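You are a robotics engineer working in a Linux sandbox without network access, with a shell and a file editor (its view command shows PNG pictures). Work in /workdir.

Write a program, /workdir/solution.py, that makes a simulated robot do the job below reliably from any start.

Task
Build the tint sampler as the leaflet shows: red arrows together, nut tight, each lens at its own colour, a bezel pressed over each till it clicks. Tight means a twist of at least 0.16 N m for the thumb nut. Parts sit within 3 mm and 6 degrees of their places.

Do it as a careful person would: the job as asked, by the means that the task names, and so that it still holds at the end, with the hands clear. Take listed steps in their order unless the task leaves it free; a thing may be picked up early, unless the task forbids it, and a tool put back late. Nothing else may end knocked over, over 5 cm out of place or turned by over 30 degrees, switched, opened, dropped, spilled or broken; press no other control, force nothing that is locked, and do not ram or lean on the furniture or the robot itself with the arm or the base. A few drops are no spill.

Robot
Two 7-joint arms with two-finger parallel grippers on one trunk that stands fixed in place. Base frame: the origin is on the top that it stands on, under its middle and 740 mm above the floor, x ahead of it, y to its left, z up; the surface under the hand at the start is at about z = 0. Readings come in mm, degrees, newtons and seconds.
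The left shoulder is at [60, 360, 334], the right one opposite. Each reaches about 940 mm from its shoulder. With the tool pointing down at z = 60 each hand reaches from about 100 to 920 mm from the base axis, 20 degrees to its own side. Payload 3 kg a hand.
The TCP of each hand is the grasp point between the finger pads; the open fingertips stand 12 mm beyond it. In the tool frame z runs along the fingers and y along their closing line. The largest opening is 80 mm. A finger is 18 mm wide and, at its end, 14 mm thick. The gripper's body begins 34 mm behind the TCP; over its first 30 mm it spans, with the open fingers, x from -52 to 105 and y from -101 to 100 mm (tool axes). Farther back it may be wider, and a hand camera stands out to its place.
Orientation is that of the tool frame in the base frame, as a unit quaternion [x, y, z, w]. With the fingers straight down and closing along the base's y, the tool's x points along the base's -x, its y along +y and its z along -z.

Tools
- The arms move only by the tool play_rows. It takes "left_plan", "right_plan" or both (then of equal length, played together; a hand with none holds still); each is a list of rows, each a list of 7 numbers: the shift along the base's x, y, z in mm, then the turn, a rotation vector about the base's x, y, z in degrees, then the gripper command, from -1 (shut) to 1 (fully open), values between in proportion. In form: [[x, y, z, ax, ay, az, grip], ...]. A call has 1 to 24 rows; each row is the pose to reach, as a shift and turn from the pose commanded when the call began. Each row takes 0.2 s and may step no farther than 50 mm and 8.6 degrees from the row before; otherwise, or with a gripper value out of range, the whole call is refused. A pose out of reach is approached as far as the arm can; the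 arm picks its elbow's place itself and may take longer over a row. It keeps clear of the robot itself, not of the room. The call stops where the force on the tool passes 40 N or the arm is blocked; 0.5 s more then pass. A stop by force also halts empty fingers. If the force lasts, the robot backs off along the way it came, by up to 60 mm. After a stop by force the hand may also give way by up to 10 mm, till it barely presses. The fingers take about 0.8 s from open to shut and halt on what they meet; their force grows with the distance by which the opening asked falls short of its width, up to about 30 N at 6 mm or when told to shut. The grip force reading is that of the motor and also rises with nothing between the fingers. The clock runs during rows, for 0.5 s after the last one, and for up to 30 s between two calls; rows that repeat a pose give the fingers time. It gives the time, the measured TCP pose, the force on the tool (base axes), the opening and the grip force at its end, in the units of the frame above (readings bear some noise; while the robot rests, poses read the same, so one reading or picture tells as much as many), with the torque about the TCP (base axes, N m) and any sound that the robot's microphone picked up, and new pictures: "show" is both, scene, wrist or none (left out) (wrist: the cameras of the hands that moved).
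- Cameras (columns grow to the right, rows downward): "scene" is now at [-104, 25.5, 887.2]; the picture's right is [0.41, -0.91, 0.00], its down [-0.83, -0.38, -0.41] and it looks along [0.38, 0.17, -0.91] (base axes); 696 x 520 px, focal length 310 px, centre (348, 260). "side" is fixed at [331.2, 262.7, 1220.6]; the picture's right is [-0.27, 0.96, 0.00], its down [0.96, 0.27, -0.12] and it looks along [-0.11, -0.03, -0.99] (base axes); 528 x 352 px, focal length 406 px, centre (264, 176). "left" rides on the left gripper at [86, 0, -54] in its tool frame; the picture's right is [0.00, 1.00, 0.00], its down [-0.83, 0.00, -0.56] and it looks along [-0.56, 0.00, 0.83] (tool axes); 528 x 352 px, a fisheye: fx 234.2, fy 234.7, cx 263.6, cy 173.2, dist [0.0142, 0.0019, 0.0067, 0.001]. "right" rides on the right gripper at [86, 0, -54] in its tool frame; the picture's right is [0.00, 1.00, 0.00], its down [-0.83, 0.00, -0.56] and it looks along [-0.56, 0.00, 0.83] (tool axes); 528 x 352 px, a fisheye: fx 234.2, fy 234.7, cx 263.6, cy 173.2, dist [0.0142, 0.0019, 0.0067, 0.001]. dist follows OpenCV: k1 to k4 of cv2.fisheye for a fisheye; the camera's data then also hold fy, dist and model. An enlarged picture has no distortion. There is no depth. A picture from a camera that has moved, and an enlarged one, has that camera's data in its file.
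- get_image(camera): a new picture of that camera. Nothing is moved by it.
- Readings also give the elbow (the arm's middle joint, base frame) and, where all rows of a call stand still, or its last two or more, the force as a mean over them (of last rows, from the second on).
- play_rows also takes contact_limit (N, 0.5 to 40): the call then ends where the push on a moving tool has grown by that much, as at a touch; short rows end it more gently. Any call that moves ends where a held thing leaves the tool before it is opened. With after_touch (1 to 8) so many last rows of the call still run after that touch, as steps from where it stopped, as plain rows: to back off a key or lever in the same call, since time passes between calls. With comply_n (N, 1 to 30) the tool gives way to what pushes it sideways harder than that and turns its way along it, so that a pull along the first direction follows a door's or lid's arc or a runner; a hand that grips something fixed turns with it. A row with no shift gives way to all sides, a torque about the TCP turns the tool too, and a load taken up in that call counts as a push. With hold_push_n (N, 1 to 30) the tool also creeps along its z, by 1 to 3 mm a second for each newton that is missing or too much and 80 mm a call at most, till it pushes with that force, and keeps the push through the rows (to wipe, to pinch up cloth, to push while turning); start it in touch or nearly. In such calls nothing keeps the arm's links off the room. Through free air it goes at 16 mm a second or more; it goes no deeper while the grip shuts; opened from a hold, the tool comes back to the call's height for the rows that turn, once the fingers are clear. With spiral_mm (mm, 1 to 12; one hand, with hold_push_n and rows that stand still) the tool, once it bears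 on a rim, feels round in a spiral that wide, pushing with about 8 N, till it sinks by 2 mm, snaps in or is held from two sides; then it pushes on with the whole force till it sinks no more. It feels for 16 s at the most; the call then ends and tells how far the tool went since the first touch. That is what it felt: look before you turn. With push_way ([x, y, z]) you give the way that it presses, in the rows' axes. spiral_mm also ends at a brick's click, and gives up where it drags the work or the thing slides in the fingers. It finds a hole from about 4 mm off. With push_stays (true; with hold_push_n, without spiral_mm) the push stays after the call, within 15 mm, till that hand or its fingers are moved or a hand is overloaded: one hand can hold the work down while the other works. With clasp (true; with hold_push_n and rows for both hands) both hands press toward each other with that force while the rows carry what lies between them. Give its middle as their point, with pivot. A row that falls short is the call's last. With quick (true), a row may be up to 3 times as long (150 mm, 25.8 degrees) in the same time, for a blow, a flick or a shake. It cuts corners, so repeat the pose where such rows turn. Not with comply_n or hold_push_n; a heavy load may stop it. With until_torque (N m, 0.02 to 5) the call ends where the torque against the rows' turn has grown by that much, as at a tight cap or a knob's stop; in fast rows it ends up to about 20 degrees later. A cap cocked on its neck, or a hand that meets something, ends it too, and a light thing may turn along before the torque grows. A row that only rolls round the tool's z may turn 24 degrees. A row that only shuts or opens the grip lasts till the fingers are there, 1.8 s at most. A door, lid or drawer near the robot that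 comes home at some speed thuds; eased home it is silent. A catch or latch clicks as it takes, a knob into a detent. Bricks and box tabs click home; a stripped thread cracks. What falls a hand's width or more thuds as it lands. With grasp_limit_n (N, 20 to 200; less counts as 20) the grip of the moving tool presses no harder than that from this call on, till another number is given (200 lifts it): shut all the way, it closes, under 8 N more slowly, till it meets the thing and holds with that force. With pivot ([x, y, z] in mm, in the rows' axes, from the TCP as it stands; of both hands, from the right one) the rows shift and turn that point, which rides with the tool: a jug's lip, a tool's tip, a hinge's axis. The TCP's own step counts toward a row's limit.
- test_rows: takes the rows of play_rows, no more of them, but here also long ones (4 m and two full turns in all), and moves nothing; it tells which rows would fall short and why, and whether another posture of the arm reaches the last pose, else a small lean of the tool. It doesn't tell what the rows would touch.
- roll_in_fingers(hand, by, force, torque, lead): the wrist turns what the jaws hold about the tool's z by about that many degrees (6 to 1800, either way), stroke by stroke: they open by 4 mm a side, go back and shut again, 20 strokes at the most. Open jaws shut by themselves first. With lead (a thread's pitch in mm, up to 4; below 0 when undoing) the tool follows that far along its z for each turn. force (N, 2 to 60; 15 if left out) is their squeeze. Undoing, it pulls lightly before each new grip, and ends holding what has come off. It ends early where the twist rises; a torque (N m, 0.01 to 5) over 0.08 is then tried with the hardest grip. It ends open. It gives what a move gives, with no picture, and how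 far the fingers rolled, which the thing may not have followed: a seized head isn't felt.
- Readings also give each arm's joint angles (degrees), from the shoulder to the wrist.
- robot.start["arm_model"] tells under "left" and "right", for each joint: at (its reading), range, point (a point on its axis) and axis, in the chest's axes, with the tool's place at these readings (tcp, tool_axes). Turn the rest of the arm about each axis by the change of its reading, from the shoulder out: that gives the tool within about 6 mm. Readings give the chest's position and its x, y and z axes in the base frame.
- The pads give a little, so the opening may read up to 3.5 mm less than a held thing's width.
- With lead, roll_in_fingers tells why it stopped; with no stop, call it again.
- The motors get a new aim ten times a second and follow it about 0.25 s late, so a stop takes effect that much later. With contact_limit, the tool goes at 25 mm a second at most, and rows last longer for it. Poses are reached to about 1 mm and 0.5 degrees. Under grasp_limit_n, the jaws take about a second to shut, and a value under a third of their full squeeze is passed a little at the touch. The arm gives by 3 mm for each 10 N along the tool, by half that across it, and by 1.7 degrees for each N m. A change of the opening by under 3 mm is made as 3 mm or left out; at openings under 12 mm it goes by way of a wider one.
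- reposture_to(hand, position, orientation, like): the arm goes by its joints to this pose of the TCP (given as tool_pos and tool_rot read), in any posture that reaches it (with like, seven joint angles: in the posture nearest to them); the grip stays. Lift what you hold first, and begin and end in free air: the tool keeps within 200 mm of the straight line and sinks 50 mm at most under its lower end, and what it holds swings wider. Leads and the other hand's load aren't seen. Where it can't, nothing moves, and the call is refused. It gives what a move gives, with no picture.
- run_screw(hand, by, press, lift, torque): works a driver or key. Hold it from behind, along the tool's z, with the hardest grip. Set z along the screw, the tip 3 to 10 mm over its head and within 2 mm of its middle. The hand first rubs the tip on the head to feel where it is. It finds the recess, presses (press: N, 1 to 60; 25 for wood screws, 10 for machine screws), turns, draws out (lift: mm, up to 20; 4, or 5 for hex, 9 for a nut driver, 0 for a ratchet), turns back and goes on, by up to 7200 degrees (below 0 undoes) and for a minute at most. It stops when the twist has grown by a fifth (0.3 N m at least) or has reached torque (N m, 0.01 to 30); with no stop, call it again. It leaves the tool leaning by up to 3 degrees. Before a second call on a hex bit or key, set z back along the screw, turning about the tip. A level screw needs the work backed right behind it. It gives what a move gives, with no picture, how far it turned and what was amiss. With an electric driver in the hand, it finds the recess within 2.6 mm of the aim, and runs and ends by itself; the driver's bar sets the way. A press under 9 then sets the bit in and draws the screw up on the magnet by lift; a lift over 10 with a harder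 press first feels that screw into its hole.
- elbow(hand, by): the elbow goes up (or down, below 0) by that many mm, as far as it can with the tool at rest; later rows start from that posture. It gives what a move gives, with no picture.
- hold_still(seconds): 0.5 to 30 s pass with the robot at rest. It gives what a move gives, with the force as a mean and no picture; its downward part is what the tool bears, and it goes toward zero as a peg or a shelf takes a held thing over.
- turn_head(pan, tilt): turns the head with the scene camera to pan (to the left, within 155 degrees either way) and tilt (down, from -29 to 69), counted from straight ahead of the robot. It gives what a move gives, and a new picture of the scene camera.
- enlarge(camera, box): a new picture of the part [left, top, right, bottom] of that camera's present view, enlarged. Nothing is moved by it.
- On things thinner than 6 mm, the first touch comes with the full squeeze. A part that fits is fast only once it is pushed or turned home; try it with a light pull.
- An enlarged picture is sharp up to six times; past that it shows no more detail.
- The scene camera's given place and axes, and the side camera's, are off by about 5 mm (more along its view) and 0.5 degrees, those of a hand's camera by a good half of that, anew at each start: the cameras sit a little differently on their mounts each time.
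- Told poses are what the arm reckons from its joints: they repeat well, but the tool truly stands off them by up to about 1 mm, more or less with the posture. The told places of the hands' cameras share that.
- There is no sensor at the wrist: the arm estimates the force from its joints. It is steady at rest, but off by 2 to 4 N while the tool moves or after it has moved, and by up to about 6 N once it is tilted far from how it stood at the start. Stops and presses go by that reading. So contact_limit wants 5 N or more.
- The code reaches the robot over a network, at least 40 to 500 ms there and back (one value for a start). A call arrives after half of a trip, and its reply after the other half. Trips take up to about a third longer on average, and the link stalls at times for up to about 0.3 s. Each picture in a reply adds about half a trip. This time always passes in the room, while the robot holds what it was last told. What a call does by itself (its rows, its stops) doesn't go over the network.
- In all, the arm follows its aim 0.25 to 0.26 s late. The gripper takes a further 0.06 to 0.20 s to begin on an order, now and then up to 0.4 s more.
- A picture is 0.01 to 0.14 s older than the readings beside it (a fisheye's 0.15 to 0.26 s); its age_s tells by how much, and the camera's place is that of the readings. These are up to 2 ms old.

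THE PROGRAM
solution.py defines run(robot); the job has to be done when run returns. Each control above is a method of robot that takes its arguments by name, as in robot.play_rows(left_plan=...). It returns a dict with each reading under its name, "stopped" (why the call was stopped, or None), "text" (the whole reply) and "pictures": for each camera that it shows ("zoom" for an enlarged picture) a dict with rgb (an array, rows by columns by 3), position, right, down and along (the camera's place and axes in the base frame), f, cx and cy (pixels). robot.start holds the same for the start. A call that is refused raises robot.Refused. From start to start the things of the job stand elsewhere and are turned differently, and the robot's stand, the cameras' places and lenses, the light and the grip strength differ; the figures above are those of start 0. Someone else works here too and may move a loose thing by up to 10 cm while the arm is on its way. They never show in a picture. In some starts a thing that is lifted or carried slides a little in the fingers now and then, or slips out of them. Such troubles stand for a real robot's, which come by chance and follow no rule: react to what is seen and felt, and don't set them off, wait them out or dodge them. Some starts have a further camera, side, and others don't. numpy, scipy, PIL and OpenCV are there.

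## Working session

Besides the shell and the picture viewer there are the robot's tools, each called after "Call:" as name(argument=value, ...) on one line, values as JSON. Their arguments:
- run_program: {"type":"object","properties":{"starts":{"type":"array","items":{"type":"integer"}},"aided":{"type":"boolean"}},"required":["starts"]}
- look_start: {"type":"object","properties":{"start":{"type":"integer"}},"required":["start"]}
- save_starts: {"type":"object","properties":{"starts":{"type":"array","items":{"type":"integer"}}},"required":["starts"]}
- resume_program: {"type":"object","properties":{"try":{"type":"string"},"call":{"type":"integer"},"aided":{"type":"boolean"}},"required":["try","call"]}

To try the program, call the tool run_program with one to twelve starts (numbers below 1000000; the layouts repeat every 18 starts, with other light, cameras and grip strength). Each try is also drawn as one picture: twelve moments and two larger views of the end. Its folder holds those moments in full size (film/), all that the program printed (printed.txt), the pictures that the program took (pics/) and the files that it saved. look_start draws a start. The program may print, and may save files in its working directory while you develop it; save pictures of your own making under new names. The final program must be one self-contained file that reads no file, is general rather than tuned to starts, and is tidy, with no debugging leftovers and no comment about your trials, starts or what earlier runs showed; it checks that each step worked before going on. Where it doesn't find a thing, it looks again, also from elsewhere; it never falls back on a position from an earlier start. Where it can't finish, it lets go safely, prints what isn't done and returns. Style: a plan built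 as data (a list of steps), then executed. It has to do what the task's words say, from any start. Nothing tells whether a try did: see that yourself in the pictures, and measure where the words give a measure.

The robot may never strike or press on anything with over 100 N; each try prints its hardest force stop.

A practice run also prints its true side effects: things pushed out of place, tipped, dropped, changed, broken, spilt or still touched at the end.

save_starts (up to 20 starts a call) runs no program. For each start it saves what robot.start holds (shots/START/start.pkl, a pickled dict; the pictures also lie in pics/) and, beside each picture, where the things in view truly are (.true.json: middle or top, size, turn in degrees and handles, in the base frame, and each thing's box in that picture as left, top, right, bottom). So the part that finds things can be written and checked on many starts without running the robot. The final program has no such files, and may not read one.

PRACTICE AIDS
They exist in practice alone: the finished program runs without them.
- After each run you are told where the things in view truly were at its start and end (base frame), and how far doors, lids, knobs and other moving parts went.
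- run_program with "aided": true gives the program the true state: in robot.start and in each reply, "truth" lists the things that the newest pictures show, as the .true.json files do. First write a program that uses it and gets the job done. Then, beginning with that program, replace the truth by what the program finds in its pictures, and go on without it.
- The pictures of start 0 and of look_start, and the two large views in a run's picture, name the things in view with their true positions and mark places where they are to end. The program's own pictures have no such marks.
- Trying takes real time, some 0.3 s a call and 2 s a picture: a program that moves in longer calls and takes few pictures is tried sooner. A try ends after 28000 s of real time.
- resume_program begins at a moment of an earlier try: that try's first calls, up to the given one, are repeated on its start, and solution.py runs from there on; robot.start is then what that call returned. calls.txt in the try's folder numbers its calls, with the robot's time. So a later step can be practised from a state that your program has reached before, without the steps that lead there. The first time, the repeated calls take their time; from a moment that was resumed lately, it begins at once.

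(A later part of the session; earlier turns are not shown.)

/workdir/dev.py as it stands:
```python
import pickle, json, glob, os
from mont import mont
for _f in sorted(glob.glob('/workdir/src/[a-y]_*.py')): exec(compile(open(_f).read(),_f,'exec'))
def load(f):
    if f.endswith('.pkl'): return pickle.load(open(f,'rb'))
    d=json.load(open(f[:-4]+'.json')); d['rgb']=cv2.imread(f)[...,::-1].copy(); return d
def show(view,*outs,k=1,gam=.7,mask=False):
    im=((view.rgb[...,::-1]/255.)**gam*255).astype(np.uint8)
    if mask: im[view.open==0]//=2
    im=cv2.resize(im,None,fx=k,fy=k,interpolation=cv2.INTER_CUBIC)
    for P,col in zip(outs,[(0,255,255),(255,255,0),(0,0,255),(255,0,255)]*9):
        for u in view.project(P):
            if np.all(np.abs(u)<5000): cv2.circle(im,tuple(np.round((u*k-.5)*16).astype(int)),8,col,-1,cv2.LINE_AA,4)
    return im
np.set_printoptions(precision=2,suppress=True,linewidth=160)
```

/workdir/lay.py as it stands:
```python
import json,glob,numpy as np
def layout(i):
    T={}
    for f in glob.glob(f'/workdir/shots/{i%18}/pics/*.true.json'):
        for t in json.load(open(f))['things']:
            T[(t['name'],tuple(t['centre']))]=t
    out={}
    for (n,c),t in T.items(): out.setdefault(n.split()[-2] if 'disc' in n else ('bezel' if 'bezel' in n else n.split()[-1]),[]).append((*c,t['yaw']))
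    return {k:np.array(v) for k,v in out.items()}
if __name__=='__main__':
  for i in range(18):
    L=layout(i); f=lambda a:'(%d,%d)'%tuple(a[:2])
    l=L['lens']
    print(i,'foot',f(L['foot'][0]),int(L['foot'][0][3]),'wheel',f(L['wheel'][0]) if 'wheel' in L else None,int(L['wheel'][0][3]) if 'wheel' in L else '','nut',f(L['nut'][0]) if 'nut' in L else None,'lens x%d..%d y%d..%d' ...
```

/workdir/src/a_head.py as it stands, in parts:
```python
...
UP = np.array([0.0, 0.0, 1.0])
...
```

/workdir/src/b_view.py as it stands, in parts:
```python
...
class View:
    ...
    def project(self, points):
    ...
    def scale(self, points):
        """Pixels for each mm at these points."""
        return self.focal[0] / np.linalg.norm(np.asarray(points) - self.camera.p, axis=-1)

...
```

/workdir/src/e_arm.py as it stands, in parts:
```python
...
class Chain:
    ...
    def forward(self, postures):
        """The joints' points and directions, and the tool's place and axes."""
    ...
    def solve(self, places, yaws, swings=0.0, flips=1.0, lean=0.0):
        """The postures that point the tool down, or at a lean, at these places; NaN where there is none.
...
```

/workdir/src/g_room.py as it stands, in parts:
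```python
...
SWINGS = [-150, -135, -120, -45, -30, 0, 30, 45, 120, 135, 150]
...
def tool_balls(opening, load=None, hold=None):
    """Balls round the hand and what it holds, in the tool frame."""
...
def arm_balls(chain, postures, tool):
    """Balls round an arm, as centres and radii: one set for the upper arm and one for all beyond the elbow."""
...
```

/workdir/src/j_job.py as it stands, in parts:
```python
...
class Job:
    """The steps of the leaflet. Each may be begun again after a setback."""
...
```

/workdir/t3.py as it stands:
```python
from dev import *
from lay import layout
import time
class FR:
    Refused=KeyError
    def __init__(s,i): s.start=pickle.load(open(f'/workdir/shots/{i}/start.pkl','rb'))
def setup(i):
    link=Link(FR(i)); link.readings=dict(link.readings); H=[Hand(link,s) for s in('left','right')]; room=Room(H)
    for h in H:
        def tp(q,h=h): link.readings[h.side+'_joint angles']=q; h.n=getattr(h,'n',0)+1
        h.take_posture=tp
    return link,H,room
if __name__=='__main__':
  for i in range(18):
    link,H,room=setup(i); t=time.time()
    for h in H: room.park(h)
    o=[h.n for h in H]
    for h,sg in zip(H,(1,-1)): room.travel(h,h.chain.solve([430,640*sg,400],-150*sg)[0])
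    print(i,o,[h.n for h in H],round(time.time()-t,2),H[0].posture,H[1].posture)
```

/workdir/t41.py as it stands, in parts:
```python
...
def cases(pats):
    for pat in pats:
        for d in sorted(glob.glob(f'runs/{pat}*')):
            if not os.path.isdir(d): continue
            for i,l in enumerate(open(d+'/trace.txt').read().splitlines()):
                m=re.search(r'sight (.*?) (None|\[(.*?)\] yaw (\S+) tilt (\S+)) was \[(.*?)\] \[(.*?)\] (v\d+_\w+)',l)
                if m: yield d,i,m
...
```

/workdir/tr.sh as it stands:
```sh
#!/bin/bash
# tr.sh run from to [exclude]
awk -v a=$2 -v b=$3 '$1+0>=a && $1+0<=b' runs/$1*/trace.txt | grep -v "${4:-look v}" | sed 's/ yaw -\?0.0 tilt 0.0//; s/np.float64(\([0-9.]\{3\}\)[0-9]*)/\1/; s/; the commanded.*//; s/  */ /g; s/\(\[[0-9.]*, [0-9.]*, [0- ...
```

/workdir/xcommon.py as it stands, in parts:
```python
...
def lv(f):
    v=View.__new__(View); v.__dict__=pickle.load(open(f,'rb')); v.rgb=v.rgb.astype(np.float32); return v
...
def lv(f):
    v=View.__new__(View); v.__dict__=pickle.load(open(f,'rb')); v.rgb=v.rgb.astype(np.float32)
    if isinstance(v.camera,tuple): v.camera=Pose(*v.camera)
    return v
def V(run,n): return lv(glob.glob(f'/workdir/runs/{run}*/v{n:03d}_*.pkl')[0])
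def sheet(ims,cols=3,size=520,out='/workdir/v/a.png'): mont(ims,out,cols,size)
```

```bash
cd /workdir; for s in 1009 1013 1023; do echo "--- $s"; grep -h "letgo\|! call\|sight\|UPRIGHT\|SETBACK" runs/044_start$s/trace.txt | grep -v "no room there" | sed 's/ yaw [-0-9.]*//; s/ was.*\] v/ v/; s/; the commanded.*//; s/  */ /g' | cut -c1-125 | awk '!/SETBACK the .* another way/' | head -48; done
```

```text
--- 1009
 36.5 sight nut [423.2 364.57 -0.8 ] tilt 0.0 v001_nut
 54.7 letgo nut tcp [360.1 360.1 57.1] lean -90 tilt 70 F [ 0.2 -0.5 1. ]
 64.7 sight nut [346.87 343.03 14.61] tilt 89.0 v002_nut
 75.2 sight nut [345.45 342.78 14.55] tilt 89.6 v003_nut
 93.3 letgo nut tcp [360.6 359.5 23.6] lean -60 tilt 12 F [ 0.9 0.2 -0.4]
 100.7 sight nut [360.27 360.85 -0.99] tilt 0.0 v004_nut
 110.0 UPRIGHT nut
 114.0 letgo nut tcp [360.2 361.3 16.4] lean 0 tilt 0 F [1.4 0.5 1.9]
 129.7 sight bezel [ 480.5 -261.43 0.89] tilt 0.0 v005_bezel
 146.2 letgo bezel tcp [ 480.8 -261.9 56.6] lean -90 tilt 70 F [-3.2 1.7 0.6]
 154.6 sight bezel [ 485.17 -276.18 10.03] tilt 179.6 v006_bezel
 160.6 sight bezel [ 484.99 -276.32 10.29] tilt 179.8 v007_bezel
 179.1 letgo bezel tcp [ 399.8 -319. 57.4] lean -90 tilt 70 F [-1. 0.6 1. ]
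 187.1 sight bezel [ 411.66 -317.88 0.97] tilt 0.0 v008_bezel
 193.9 UPRIGHT bezel
 198.2 letgo bezel tcp [ 411.7 -317.9 15.7] lean 0 tilt 1 F [-1.2 0.7 1.7]
 214.0 sight nut [361.12 359.92 -0.54] tilt 0.0 v009_nut
 233.7 letgo nut tcp [360.5 360.8 57. ] lean -90 tilt 70 F [0.5 0.5 1.4]
 243.9 sight nut [342.38 348.47 14.52] tilt 88.9 v010_nut
 254.5 sight nut [341.05 348.44 14.36] tilt 89.6 v011_nut
 272.1 letgo nut tcp [360.1 359.9 23.8] lean -60 tilt 9 F [0.8 1. 1.7]
 283.0 sight nut [360.74 357.52 -1.19] tilt 0.0 v012_nut
 292.0 UPRIGHT nut
 296.3 letgo nut tcp [361.2 357. 17. ] lean 0 tilt 0 F [1.1 2.3 1.3]
 312.4 sight bezel [ 634.7 -234.22 1.19] tilt 0.0 v013_bezel
 328.7 letgo bezel tcp [ 600.4 -160.4 57.1] lean -90 tilt 70 F [-1.9 0.8 0. ]
 336.2 sight bezel [ 604.51 -174.76 9.76] tilt 179.4 v014_bezel
 341.4 sight bezel [ 604.36 -175.69 10.15] tilt 179.9 v015_bezel
 358.4 letgo bezel tcp [ 600.1 -159.5 57.1] lean -90 tilt 70 F [-1.8 -0.5 2. ]
 366.3 sight bezel [ 602.87 -169.65 0.69] tilt 0.0 v016_bezel
 373.0 UPRIGHT bezel
 378.1 letgo bezel tcp [ 602.5 -170.4 14.6] lean 0 tilt 0 F [-0.5 0.3 1.7]
 385.2 sight bezel [ 381.6 -187.41 0.83] tilt 0.0 v017_bezel
 402.0 letgo bezel tcp [ 381.7 -187.6 57.5] lean -90 tilt 70 F [-2.9 -1.4 0.5]
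 411.6 sight bezel [ 394.04 -191.66 10.09] tilt 179.8 v018_bezel
 417.6 sight bezel [ 394.09 -191.32 9.91] tilt 179.8 v019_bezel
 438.3 letgo bezel tcp [399.8 -80.3 57.6] lean -90 tilt 70 F [-3.5 1. 0.7]
 446.4 sight bezel [405.24 -90.3 0.83] tilt 0.0 v020_bezel
 453.3 UPRIGHT bezel
 459.4 letgo bezel tcp [405.4 -90.5 15.5] lean 0 tilt 0 F [-0.2 1.3 -0.5]
 475.5 sight nut [361.6 357.7 -0.42] tilt 0.0 v021_nut
 494.6 letgo nut tcp [360.3 360.6 56.9] lean -90 tilt 70 F [ 0.4 -0.7 1.6]
 505.2 sight nut [343.37 348.93 15.02] tilt 88.6 v022_nut
 515.5 sight nut [341.8 348.3 14.53] tilt 89.6 v023_nut
 539.3 letgo nut tcp [359.6 360.1 23.9] lean -60 tilt 9 F [0.9 0.2 0.1]
 549.1 sight nut [360.34 358.71 -1.24] tilt 0.0 v024_nut
 557.9 UPRIGHT nut
 562.0 letgo nut tcp [361. 358.7 17.4] lean 0 tilt 0 F [1.1 1.6 1.3]
--- 1013
 45.7 sight nut [415.3 343.39 0.19] tilt 0.0 v001_nut
 65.0 letgo nut tcp [415.7 343.8 56.8] lean -90 tilt 70 F [ 0.9 -2.5 2.9]
 74.2 sight nut [408.01 329.04 20.8 ] tilt 108.4 v002_nut
 80.6 sight nut [407.14 328.25 19.3 ] tilt 109.0 v003_nut
 99.8 ! call 59 play_rows stopped in row 6 (left hand): the force on the tool passed its limit at 78 N (the readings are from
 99.8 letgo nut tcp [162.3 238.9 32. ] lean -55 tilt 33 F [2.2 0.3 2. ]
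 197.0 sight nut [157.69 233.01 -0.77] tilt 0.0 v004_nut
 207.0 UPRIGHT nut
 212.8 letgo nut tcp [159.7 80.2 16.9] lean 0 tilt 0 F [-0.3 0.2 0.9]
 221.1 sight bezel [ 416.21 -271.99 0.73] tilt 0.0 v005_bezel
 236.8 letgo bezel tcp [ 416. -272.1 57.1] lean -90 tilt 70 F [-2.1 -3.2 -3.3]
 244.3 sight bezel [ 431.45 -276.45 10.32] tilt 179.9 v006_bezel
 251.9 sight bezel [ 430.76 -276.17 10.61] tilt 179.7 v007_bezel
 270.7 letgo bezel tcp [ 360. -360.6 56.6] lean -90 tilt 70 F [-0.5 -3.4 -1.6]
 279.8 sight bezel [ 364.75 -371.67 1.04] tilt 0.0 v008_bezel
 286.7 UPRIGHT bezel
 291.0 letgo bezel tcp [ 364.8 -370.8 15.2] lean 0 tilt 0 F [-0.3 -2.1 -1.1]
 300.1 sight nut [158.93 76.93 -0.24] tilt 0.0 v009_nut
 319.8 letgo nut tcp [119.4 79.7 57.2] lean -90 tilt 70 F [-3.2 -4.7 -2.4]
 327.4 sight nut [117.36 78.43 14.58] tilt 90.5 v010_nut
1155.3 sight bezel [ 470.36 -141.41 0.64] tilt 0.1 v011_bezel
1172.7 letgo bezel tcp [ 470.3 -141.8 57.4] lean -90 tilt 70 F [-0.3 -2.6 -1.5]
1181.8 sight bezel [ 472.95 -156.02 9.95] tilt 179.6 v012_bezel
1188.0 sight bezel [ 472.79 -156.24 10.22] tilt 179.6 v013_bezel
1206.4 letgo bezel tcp [ 520. -319.8 57. ] lean -90 tilt 70 F [-1.2 -1.7 -0.6]
1213.4 sight bezel [ 523.76 -330.63 0.59] tilt 0.0 v014_bezel
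1219.7 UPRIGHT bezel
1224.5 letgo bezel tcp [ 523.1 -330.9 15.4] lean 0 tilt 1 F [-1.2 0.8 -0.5]
1229.2 sight bezel [ 576.8 -222.06 0.44] tilt 0.0 v015_bezel
1244.4 letgo bezel tcp [ 576.4 -221.8 56.9] lean -90 tilt 70 F [-1.5 0.4 -1.9]
1253.2 sight bezel [ 580.47 -236.73 9.99] tilt 179.9 v016_bezel
1257.9 sight bezel [ 580.54 -236.62 9.79] tilt 179.7 v017_bezel
1265.3 SETBACK the bezel is not where it was call 556
1433.4 sight bezel [ 572.79 -156.25 9.87] tilt 179.7 v018_bezel
1599.8 sight bezel [ 573.16 -156.31 9.99] tilt 179.7 v019_bezel
1604.1 sight bezel [ 572.98 -156.79 9.89] tilt 179.6 v020_bezel
1624.0 letgo bezel tcp [ 600.6 -399.7 57. ] lean -90 tilt 70 F [ 0.3 -2.6 -0.9]
1632.5 sight bezel [ 602.68 -410.12 0.25] tilt 0.0 v021_bezel
1641.2 UPRIGHT bezel
1645.7 letgo bezel tcp [ 602.8 -410.5 15.5] lean 0 tilt 0 F [-0.5 -1.7 0.5]
3258.5 sight green lens [ 225.09 -230.13 22.06] tilt 0.0 v022_lens
3274.1 letgo green lens tcp [ 440. -360.1 57.4] lean -90 tilt 70 F [ 0. -2.2 3.3]
3291.5 sight green lens [ 440.88 -350.28 1.55] tilt 0.0 v025_lens
3298.0 UPRIGHT green lens
3305.3 letgo green lens tcp [ 401.2 -199.5 14.4] lean 0 tilt 0 F [ 0.3 -0.7 1.3]
--- 1023
 47.3 sight nut [469.79 358.17 -0.31] tilt 0.0 v001_nut
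 68.4 letgo nut tcp [ 639.7 -199.6 56.6] lean -90 tilt 70 F [ 0.2 -0.2 -1.8]
 91.1 sight nut [ 662.95 -205.75 14.39] tilt 89.1 v002_nut
 96.0 sight nut [ 662.97 -206.21 14.69] tilt 89.3 v003_nut
 114.8 letgo nut tcp [ 640.6 -160.3 24. ] lean -60 tilt 9 F [-0.9 -2.8 3.1]
 123.9 sight nut [ 642.93 -158.59 -0.62] tilt 0.0 v004_nut
 133.3 UPRIGHT nut
 138.0 letgo nut tcp [ 642.9 -157.6 16.1] lean 0 tilt 0 F [-0.6 -0.2 0.1]
 144.2 sight bezel [ 454.51 -207.16 0.95] tilt 0.0 v005_bezel
 159.1 letgo bezel tcp [ 454.2 -207.3 57.1] lean -90 tilt 70 F [ 1.7 -2.9 2.3]
 168.0 sight bezel [ 465.69 -217.57 10.06] tilt 179.9 v006_bezel
 174.3 sight bezel [ 465.26 -217.76 10.29] tilt 179.8 v007_bezel
 193.0 letgo bezel tcp [ 520.5 -279.7 57.4] lean -90 tilt 70 F [ 1.1 -2.4 3.3]
 200.8 sight bezel [ 526.85 -289.98 1. ] tilt 0.0 v008_bezel
 207.6 UPRIGHT bezel
 211.8 letgo bezel tcp [ 519.6 -280.5 15.8] lean 0 tilt 0 F [ 0.2 -0.6 0.4]
 217.7 sight nut [ 642.14 -157.7 -0.34] tilt 0.0 v009_nut
 239.3 letgo nut tcp [ 642.3 -157.8 57.2] lean -90 tilt 70 F [ 1.5 -3.3 1. ]
 247.7 sight nut [ 655.99 -127.2 -0.53] tilt 0.0 v010_nut
 256.6 UPRIGHT nut
 260.7 letgo nut tcp [ 656.2 -127.2 17.4] lean 0 tilt 1 F [-1.4 -1.8 -0.4]
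 280.3 sight bezel [ 313.75 -244.06 0.52] tilt 0.0 v011_bezel
 301.7 letgo bezel tcp [ 399.6 -319.7 56.5] lean -90 tilt 70 F [-1. 1.2 -2. ]
 321.4 sight bezel [ 386.86 -312.12 10.31] tilt 179.9 v012_bezel
 325.9 sight bezel [ 386.93 -312.29 10.12] tilt 179.9 v013_bezel
 341.2 ! call 180 play_rows stopped in row 7 (right hand): the force on the tool passed its limit at 52 N (the readings are f
 341.2 letgo bezel tcp [ 400.8 -321. 15.9] lean 20 tilt 0 F [ 1.1 -2.4 -0.8]
 347.9 sight bezel [ 398.58 -319.53 10.3 ] tilt 179.9 v014_bezel
 354.2 sight bezel [ 398.53 -319.91 10.21] tilt 179.9 v015_bezel
 375.2 letgo bezel tcp [ 399.8 -320.2 56.8] lean -90 tilt 70 F [ 2.4 -3. 2.1]
 382.8 sight bezel [ 402.86 -330.81 0.9 ] tilt 0.0 v016_bezel
 389.7 UPRIGHT bezel
 393.9 letgo bezel tcp [ 403.4 -331. 15.4] lean 0 tilt 0 F [ 0.6 -1.7 1.1]
 414.2 sight bezel [476.22 -44.81 0.78] tilt 0.0 v017_bezel
 430.2 letgo bezel tcp [476.4 -45.7 57.9] lean -90 tilt 70 F [-0.2 -1.4 -1.9]
 438.1 sight bezel [466.37 -56.33 10.29] tilt 179.6 v018_bezel
 442.6 sight bezel [466.29 -56.09 10.36] tilt 179.6 v019_bezel
 460.6 letgo bezel tcp [ 559.9 -160.3 57.5] lean -90 tilt 69 F [-0.8 -0.5 -2.3]
 469.4 sight bezel [ 550.05 -164.9 0.54] tilt 0.0 v020_bezel
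 476.4 UPRIGHT bezel
 480.7 letgo bezel tcp [ 550.2 -164.7 14.6] lean 0 tilt 0 F [-0.9 1. 0.3]
 487.6 sight nut [ 655.75 -127.46 -0.38] tilt 0.0 v021_nut
 506.0 letgo nut tcp [ 639.8 -239.8 57.1] lean -90 tilt 70 F [-0.9 0.4 -1.7]
 530.2 sight nut [ 662.05 -245.12 14.62] tilt 89.2 v022_nut
 535.1 sight nut [ 662.02 -245.15 14.57] tilt 89.2 v023_nut
 558.2 letgo nut tcp [ 639.8 -159.6 24.2] lean -60 tilt 12 F [ 1.7 -1.7 2.7]
 568.8 sight nut [ 640.98 -158.63 -0.42] tilt 0.0 v024_nut
 578.1 UPRIGHT nut
```

```bash
cd /workdir && W=260 ./tr.sh 044_start1013 80 104; W=260 ./tr.sh 044_start1023 318 342; grep -h "travel" runs/044_start1009/trace.txt runs/044_start1023/trace.txt | awk '$1==91.3 || 1' | grep -B0 "" | awk '($1>85&&$1<94)||($1>106&&$1<115)||($1>264&&$1<272)||($1>550&&$1<558)' | sed 's/  */ /g'; ls runs/044_start1013/ runs/044_start1013/film | tr '\n' ' ' | cut -c1-900; grep -h "SETBACK" runs/044_start1013/trace.txt | head -4 | cut -c1-200
```

```text
 80.6 travel left merit 29.4 [412. 335. 90.] yaw -128 [ 62. 10. -59. 154. 39. 41. -161.]
 80.6 sight nut [407.14 328.25 19.3 ] yaw -119.9 tilt 109.0 was [408.01 329.04 20.8 ] [0.51, 0.49, 0.57..] v003_nut
 96.8 travel left merit 23.7 [160. 240. 90.] yaw -30 [ 0. 12. 37. 160. 2. 70. 9.]
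 99.8 ! call 59 play_rows stopped in row 6 (left hand): the force on the tool passed its limit at 78 N (the readings are from after the stop)
 99.8 letgo nut tcp [162.3 238.9 32. ] lean -55 tilt 33 F [2.2 0.3 2. ]
 320.3 travel right merit 30.6 [ 408. -325. 90.] yaw -220 [ -69. 13. 67. 155. 0. 35. -141.]
 321.4 sight bezel [ 386.86 -312.12 10.31] yaw 180.0 tilt 179.9 was [ 409.19 -325.51 0. ] [0.33, 0.43, 0.35..] v012_bezel
 321.4 SETBACK the bezel has to be taken another way call 170
 325.9 travel right merit 30.9 [ 387. -312. 90.] yaw -215 [ -76. 12. 76. 158. -0. 35. -143.]
 325.9 sight bezel [ 386.93 -312.29 10.12] yaw -180.0 tilt 179.9 was [ 386.86 -312.12 10.31] [0.47, 0.37, 0.47..] v013_bezel
 336.7 travel right merit 31.4 [ 400. -320. 90.] yaw -210 [ -65. 11. 65. 155. 1. 38. -149.]
 341.2 ! call 180 play_rows stopped in row 7 (right hand): the force on the tool passed its limit at 52 N (the readings are from after the stop)
 341.2 letgo bezel tcp [ 400.8 -321. 15.9] lean 20 tilt 0 F [ 1.1 -2.4 -0.8]
 89.9 travel left merit 30.2 [360. 360. 90.] yaw 60 [-83. 35. 57. 146. 8. 63. 35.]
 110.9 travel left merit 19.1 [360. 361. 90.] yaw -270 [-44. 22. 54. 146. 139. -28. -44.]
 268.9 travel left merit 29.6 [360. 360. 90.] yaw 60 [-84. 36. 57. 146. 7. 63. 36.]
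 89.0 travel right merit 30.6 [ 649. -203. 90.] yaw -0 [ 15. 31. 0. 114. -0. 35. 15.]
 111.4 travel right merit 25.2 [ 640. -160. 90.] yaw -135 [-11. 33. 26. 121. 135. 29. 10.]
 554.8 travel right merit 19.3 [ 640. -160. 89.] yaw -120 [-49. 70. 71. 116. 94. -5. 8.]
runs/044_start1013/: calls.txt film film.png pics printed.txt s047.pkl s1039.pkl s1102.pkl s1165.pkl s1228.pkl s129.pkl s1291.pkl s1354.pkl s173.pkl s238.pkl s301.pkl s364.pkl s427.pkl s490.pkl s508.pkl s551.pkl s556.pkl s627.pkl s696.pkl s722.pkl s787.pkl s850.pkl s913.pkl s976.pkl solution.py trace.txt v001_nut.pkl v002_nut.pkl v003_nut.pkl v004_nut.pkl v005_bezel.pkl v006_bezel.pkl v007_bezel.pkl v008_bezel.pkl v009_nut.pkl v010_nut.pkl v011_bezel.pkl v012_bezel.pkl v013_bezel.pkl v014_bezel.pkl v015_bezel.pkl v016_bezel.pkl v017_bezel.pkl v018_bezel.pkl v019_bezel.pkl v020_bezel.pkl v021_bezel.pkl v022_lens.pkl v023_lensheld.pkl v024_lenshead.pkl v025_lens.pkl v026_lensheld.pkl  runs/044_start1013/film: 00_0s.png 01_100s.png 02_268s.png 03_600s.png 04_837s.png 05_1228s.png 06_1745s.png 07_2070s.png 08_2412s.png 09_2746s.png 10_3067s.png 11_3314s.png 
  74.2    SETBACK the nut has to be taken another way call 47
 244.3    SETBACK the bezel has to be taken another way call 129
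 327.4    SETBACK the nut has to be taken another way call 173
 327.4    SETBACK the right hand has no room there call 173
```

```bash
cd /workdir && ls runs/044_start1023/film; sed -n 57,60p runs/044_start1013/calls.txt; grep -h "! call 59" runs/044_start1013/trace.txt; python - <<'E'
exec(open('xcommon.py').read())
from t3 import FR
job=Job(FR(1013%18)); h=job.hands[0]
q=np.array([0,12,37,160,2,70,9.]); pts,dirs,p,R=h.chain.forward(q[None]); print(p,pts[0,4])
for z in (90,60,40,28,24):
    m=np.array([(sw,fl) for sw in SWINGS for fl in(1,-1)]); Q=h.chain.solve([160,240,z],-30,m[:,0],m[:,1],-60); k=np.nanargmin(np.abs(Q-q).max(1))
    up,out=arm_balls(h.chain,Q[k][None],tool_balls(29)); c,r=out[0][0],out[1]; j=np.argsort(c[:,2]-r)[:4]
    print(z,m[k],Q[k].round(),[(c[i].round().tolist(),r[i]) for i in j])
a=cv2.imread('runs/044_start1013/film/01_100s.png'); print(a.shape); cv2.imwrite('v/a.png',a)
E
```

```text
00_0s.png
01_24s.png
02_67s.png
03_96s.png
04_124s.png
05_156s.png
06_216s.png
07_275s.png
08_344s.png
09_430s.png
10_591s.png
11_646s.png
57 96.8 s reposture_to
58 98.0 s play_rows
59 99.8 s play_rows
60 101.3 s play_rows
  99.8    ! call 59 play_rows stopped in row 6 (left hand): the force on the tool passed its limit at 78 N (the readings are from after the stop); the commanded pose is now the measured one None
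[[159.69 241.5   91.05]] [284.3  184.74 269.41]
90 [0 1] [ -2.  13.  39. 160.   1.  70.   9.] [([218.0, 207.0, 87.0], np.float64(17.0)), ([169.0, 263.0, 82.0], np.float64(4.5)), ([166.0, 258.0, 82.0], np.float64(4.5)), ([147.0, 226.0, 82.0], np.float64(4.5))]
60 [0 1] [ 10.  18.  26. 158.   1.  65.   9.] [([218.0, 207.0, 57.0], np.float64(17.0)), ([169.0, 263.0, 52.0], np.float64(4.5)), ([166.0, 258.0, 52.0], np.float64(4.5)), ([147.0, 226.0, 52.0], np.float64(4.5))]
40 [0 1] [ 15.  23.  22. 157.  -0.  61.   9.] [([218.0, 207.0, 37.0], np.float64(17.0)), ([169.0, 263.0, 32.0], np.float64(4.5)), ([166.0, 258.0, 32.0], np.float64(4.5)), ([147.0, 226.0, 32.0], np.float64(4.5))]
28 [0 1] [ 17.  25.  20. 156.  -0.  60.   9.] [([218.0, 207.0, 25.0], np.float64(17.0)), ([169.0, 263.0, 20.0], np.float64(4.5)), ([166.0, 258.0, 20.0], np.float64(4.5)), ([147.0, 226.0, 20.0], np.float64(4.5))]
24 [0 1] [ 17.  26.  19. 156.  -1.  59.   9.] [([218.0, 207.0, 21.0], np.float64(17.0)), ([169.0, 263.0, 16.0], np.float64(4.5)), ([166.0, 258.0, 16.0], np.float64(4.5)), ([147.0, 226.0, 16.0], np.float64(4.5))]
(400, 640, 3)
```

View /workdir/v/a.png

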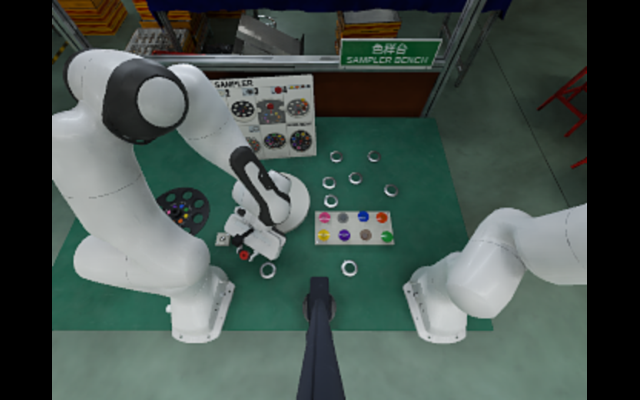

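```bash
cd /workdir && cat > t45.py <<'E'
exec(open('xcommon.py').read())
ims=[cv2.imread('runs/044_start1023/film/08_344s.png')[:,120:520]]
fs=sorted(glob.glob('runs/044_start1023/v*lensheld.pkl')+glob.glob('runs/044_start1023/v*lenshead.pkl')); print(fs)
ims+=[show(lv(f)) for f in fs]+[show(V('044_start1013',10)),show(V('044_start1013',17))]
sheet(ims,3,500)
E
python t45.py; grep -h "lens" runs/044_start1023/trace.txt runs/044_start1009/trace.txt | grep "sight\|letgo" | sed 's/  */ /g' | cut -c1-150; W=200 ./tr.sh 044_start1013 1255 1266
```

```text
['runs/044_start1023/v026_lensheld.pkl', 'runs/044_start1023/v027_lenshead.pkl', 'runs/044_start1023/v029_lensheld.pkl']
 600.6 sight green lens [ 230.05 -125.3 21.21] yaw -0.0 tilt 0.0 was [ 229.66 -126.94 20. ] [0.94, 0.94, 0.95] v025_lens
 616.8 letgo green lens tcp [ 439.7 -120.3 56.8] lean -90 tilt 70 F [-1.4 -1.1 -2. ]
 625.1 sight green lens [ 432.44 -124.53 1.81] yaw -0.0 tilt 0.0 was [ 449.07 -115.17 0. ] [0.97, 0.97, 0.97] v028_lens
 636.3 letgo green lens tcp [ 432.6 -124.9 13.7] lean 0 tilt 0 F [-1.4 2.1 2.5]
 573.0 sight green lens [ 227.97 -230.22 20.93] yaw -0.0 tilt 0.0 was [ 228.58 -229.65 20. ] [0.96, 0.97, 0.92] v025_lens
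 590.1 letgo green lens tcp [ 599.7 -318.9 56.9] lean -90 tilt 70 F [3.8 0.1 1. ]
 613.2 sight green lens [ 591.58 -313.91 1.64] yaw -0.0 tilt 0.0 was [ 608.76 -323.87 0. ] [0.96, 0.95, 0.5] v028_lens
 626.9 letgo green lens tcp [ 520.3 -199.8 14. ] lean 0 tilt 0 F [0.1 3.5 2.1]
1257.9 travel right merit 31.4 [ 581. -237. 90.] yaw 5 [ 23. 22. -9. 142. 1. -3. 9.]
1257.9 sight bezel [ 580.54 -236.62 9.79] yaw 180.0 tilt 179.7 was [ 580.47 -236.73 9.99] [0.75, 0.74, 0.43..] v017_bezel
1265.3 SETBACK the bezel is not where it was call 556
```

View /workdir/v/a.png

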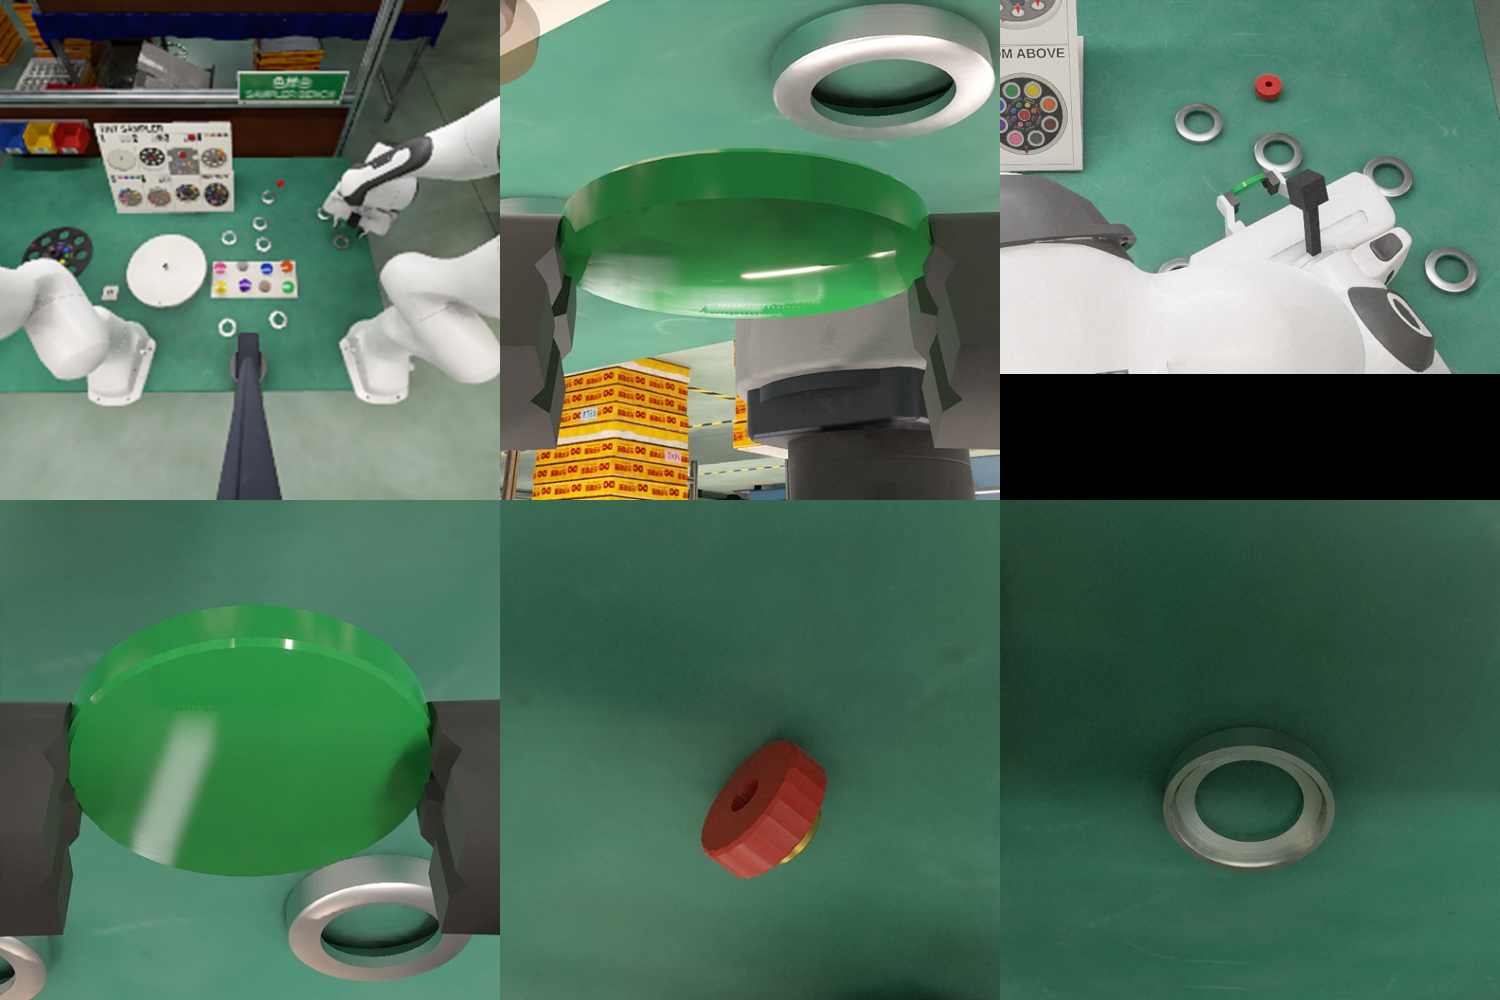

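```bash
cd /workdir && cat > t46.py <<'E'
exec(open('t41.py').read().split("if __name__")[0])
ims=[]
def crop(v,P,r=25,k=3):
    im=show(v,k=k); c=(v.project(P+2*UP)*k).astype(int); r=int(v.scale(P)*k*r); return im[max(c[1]-r,0):c[1]+r,max(c[0]-r,0):c[0]+r]
for d,i,m in cases(['044_']):
    if 'lens' in m[1]: ims.append(crop(lv(f'{d}/{m[8]}.pkl'),np.array(m[3].split(),float))); print(d,m[8],m[3])
for f in sorted(glob.glob('runs/044_start10[01]*/v*lensheld.pkl'))[1::2]: ims.append(show(lv(f)))
sheet(ims,4,420)
E
python t46.py
```

```text
runs/044_start1009 v025_lens  227.97 -230.22   20.93
runs/044_start1009 v028_lens  591.58 -313.91    1.64
runs/044_start1013 v022_lens  225.09 -230.13   22.06
runs/044_start1013 v025_lens  440.88 -350.28    1.55
runs/044_start1023 v025_lens  230.05 -125.3    21.21
runs/044_start1023 v028_lens  432.44 -124.53    1.81
```

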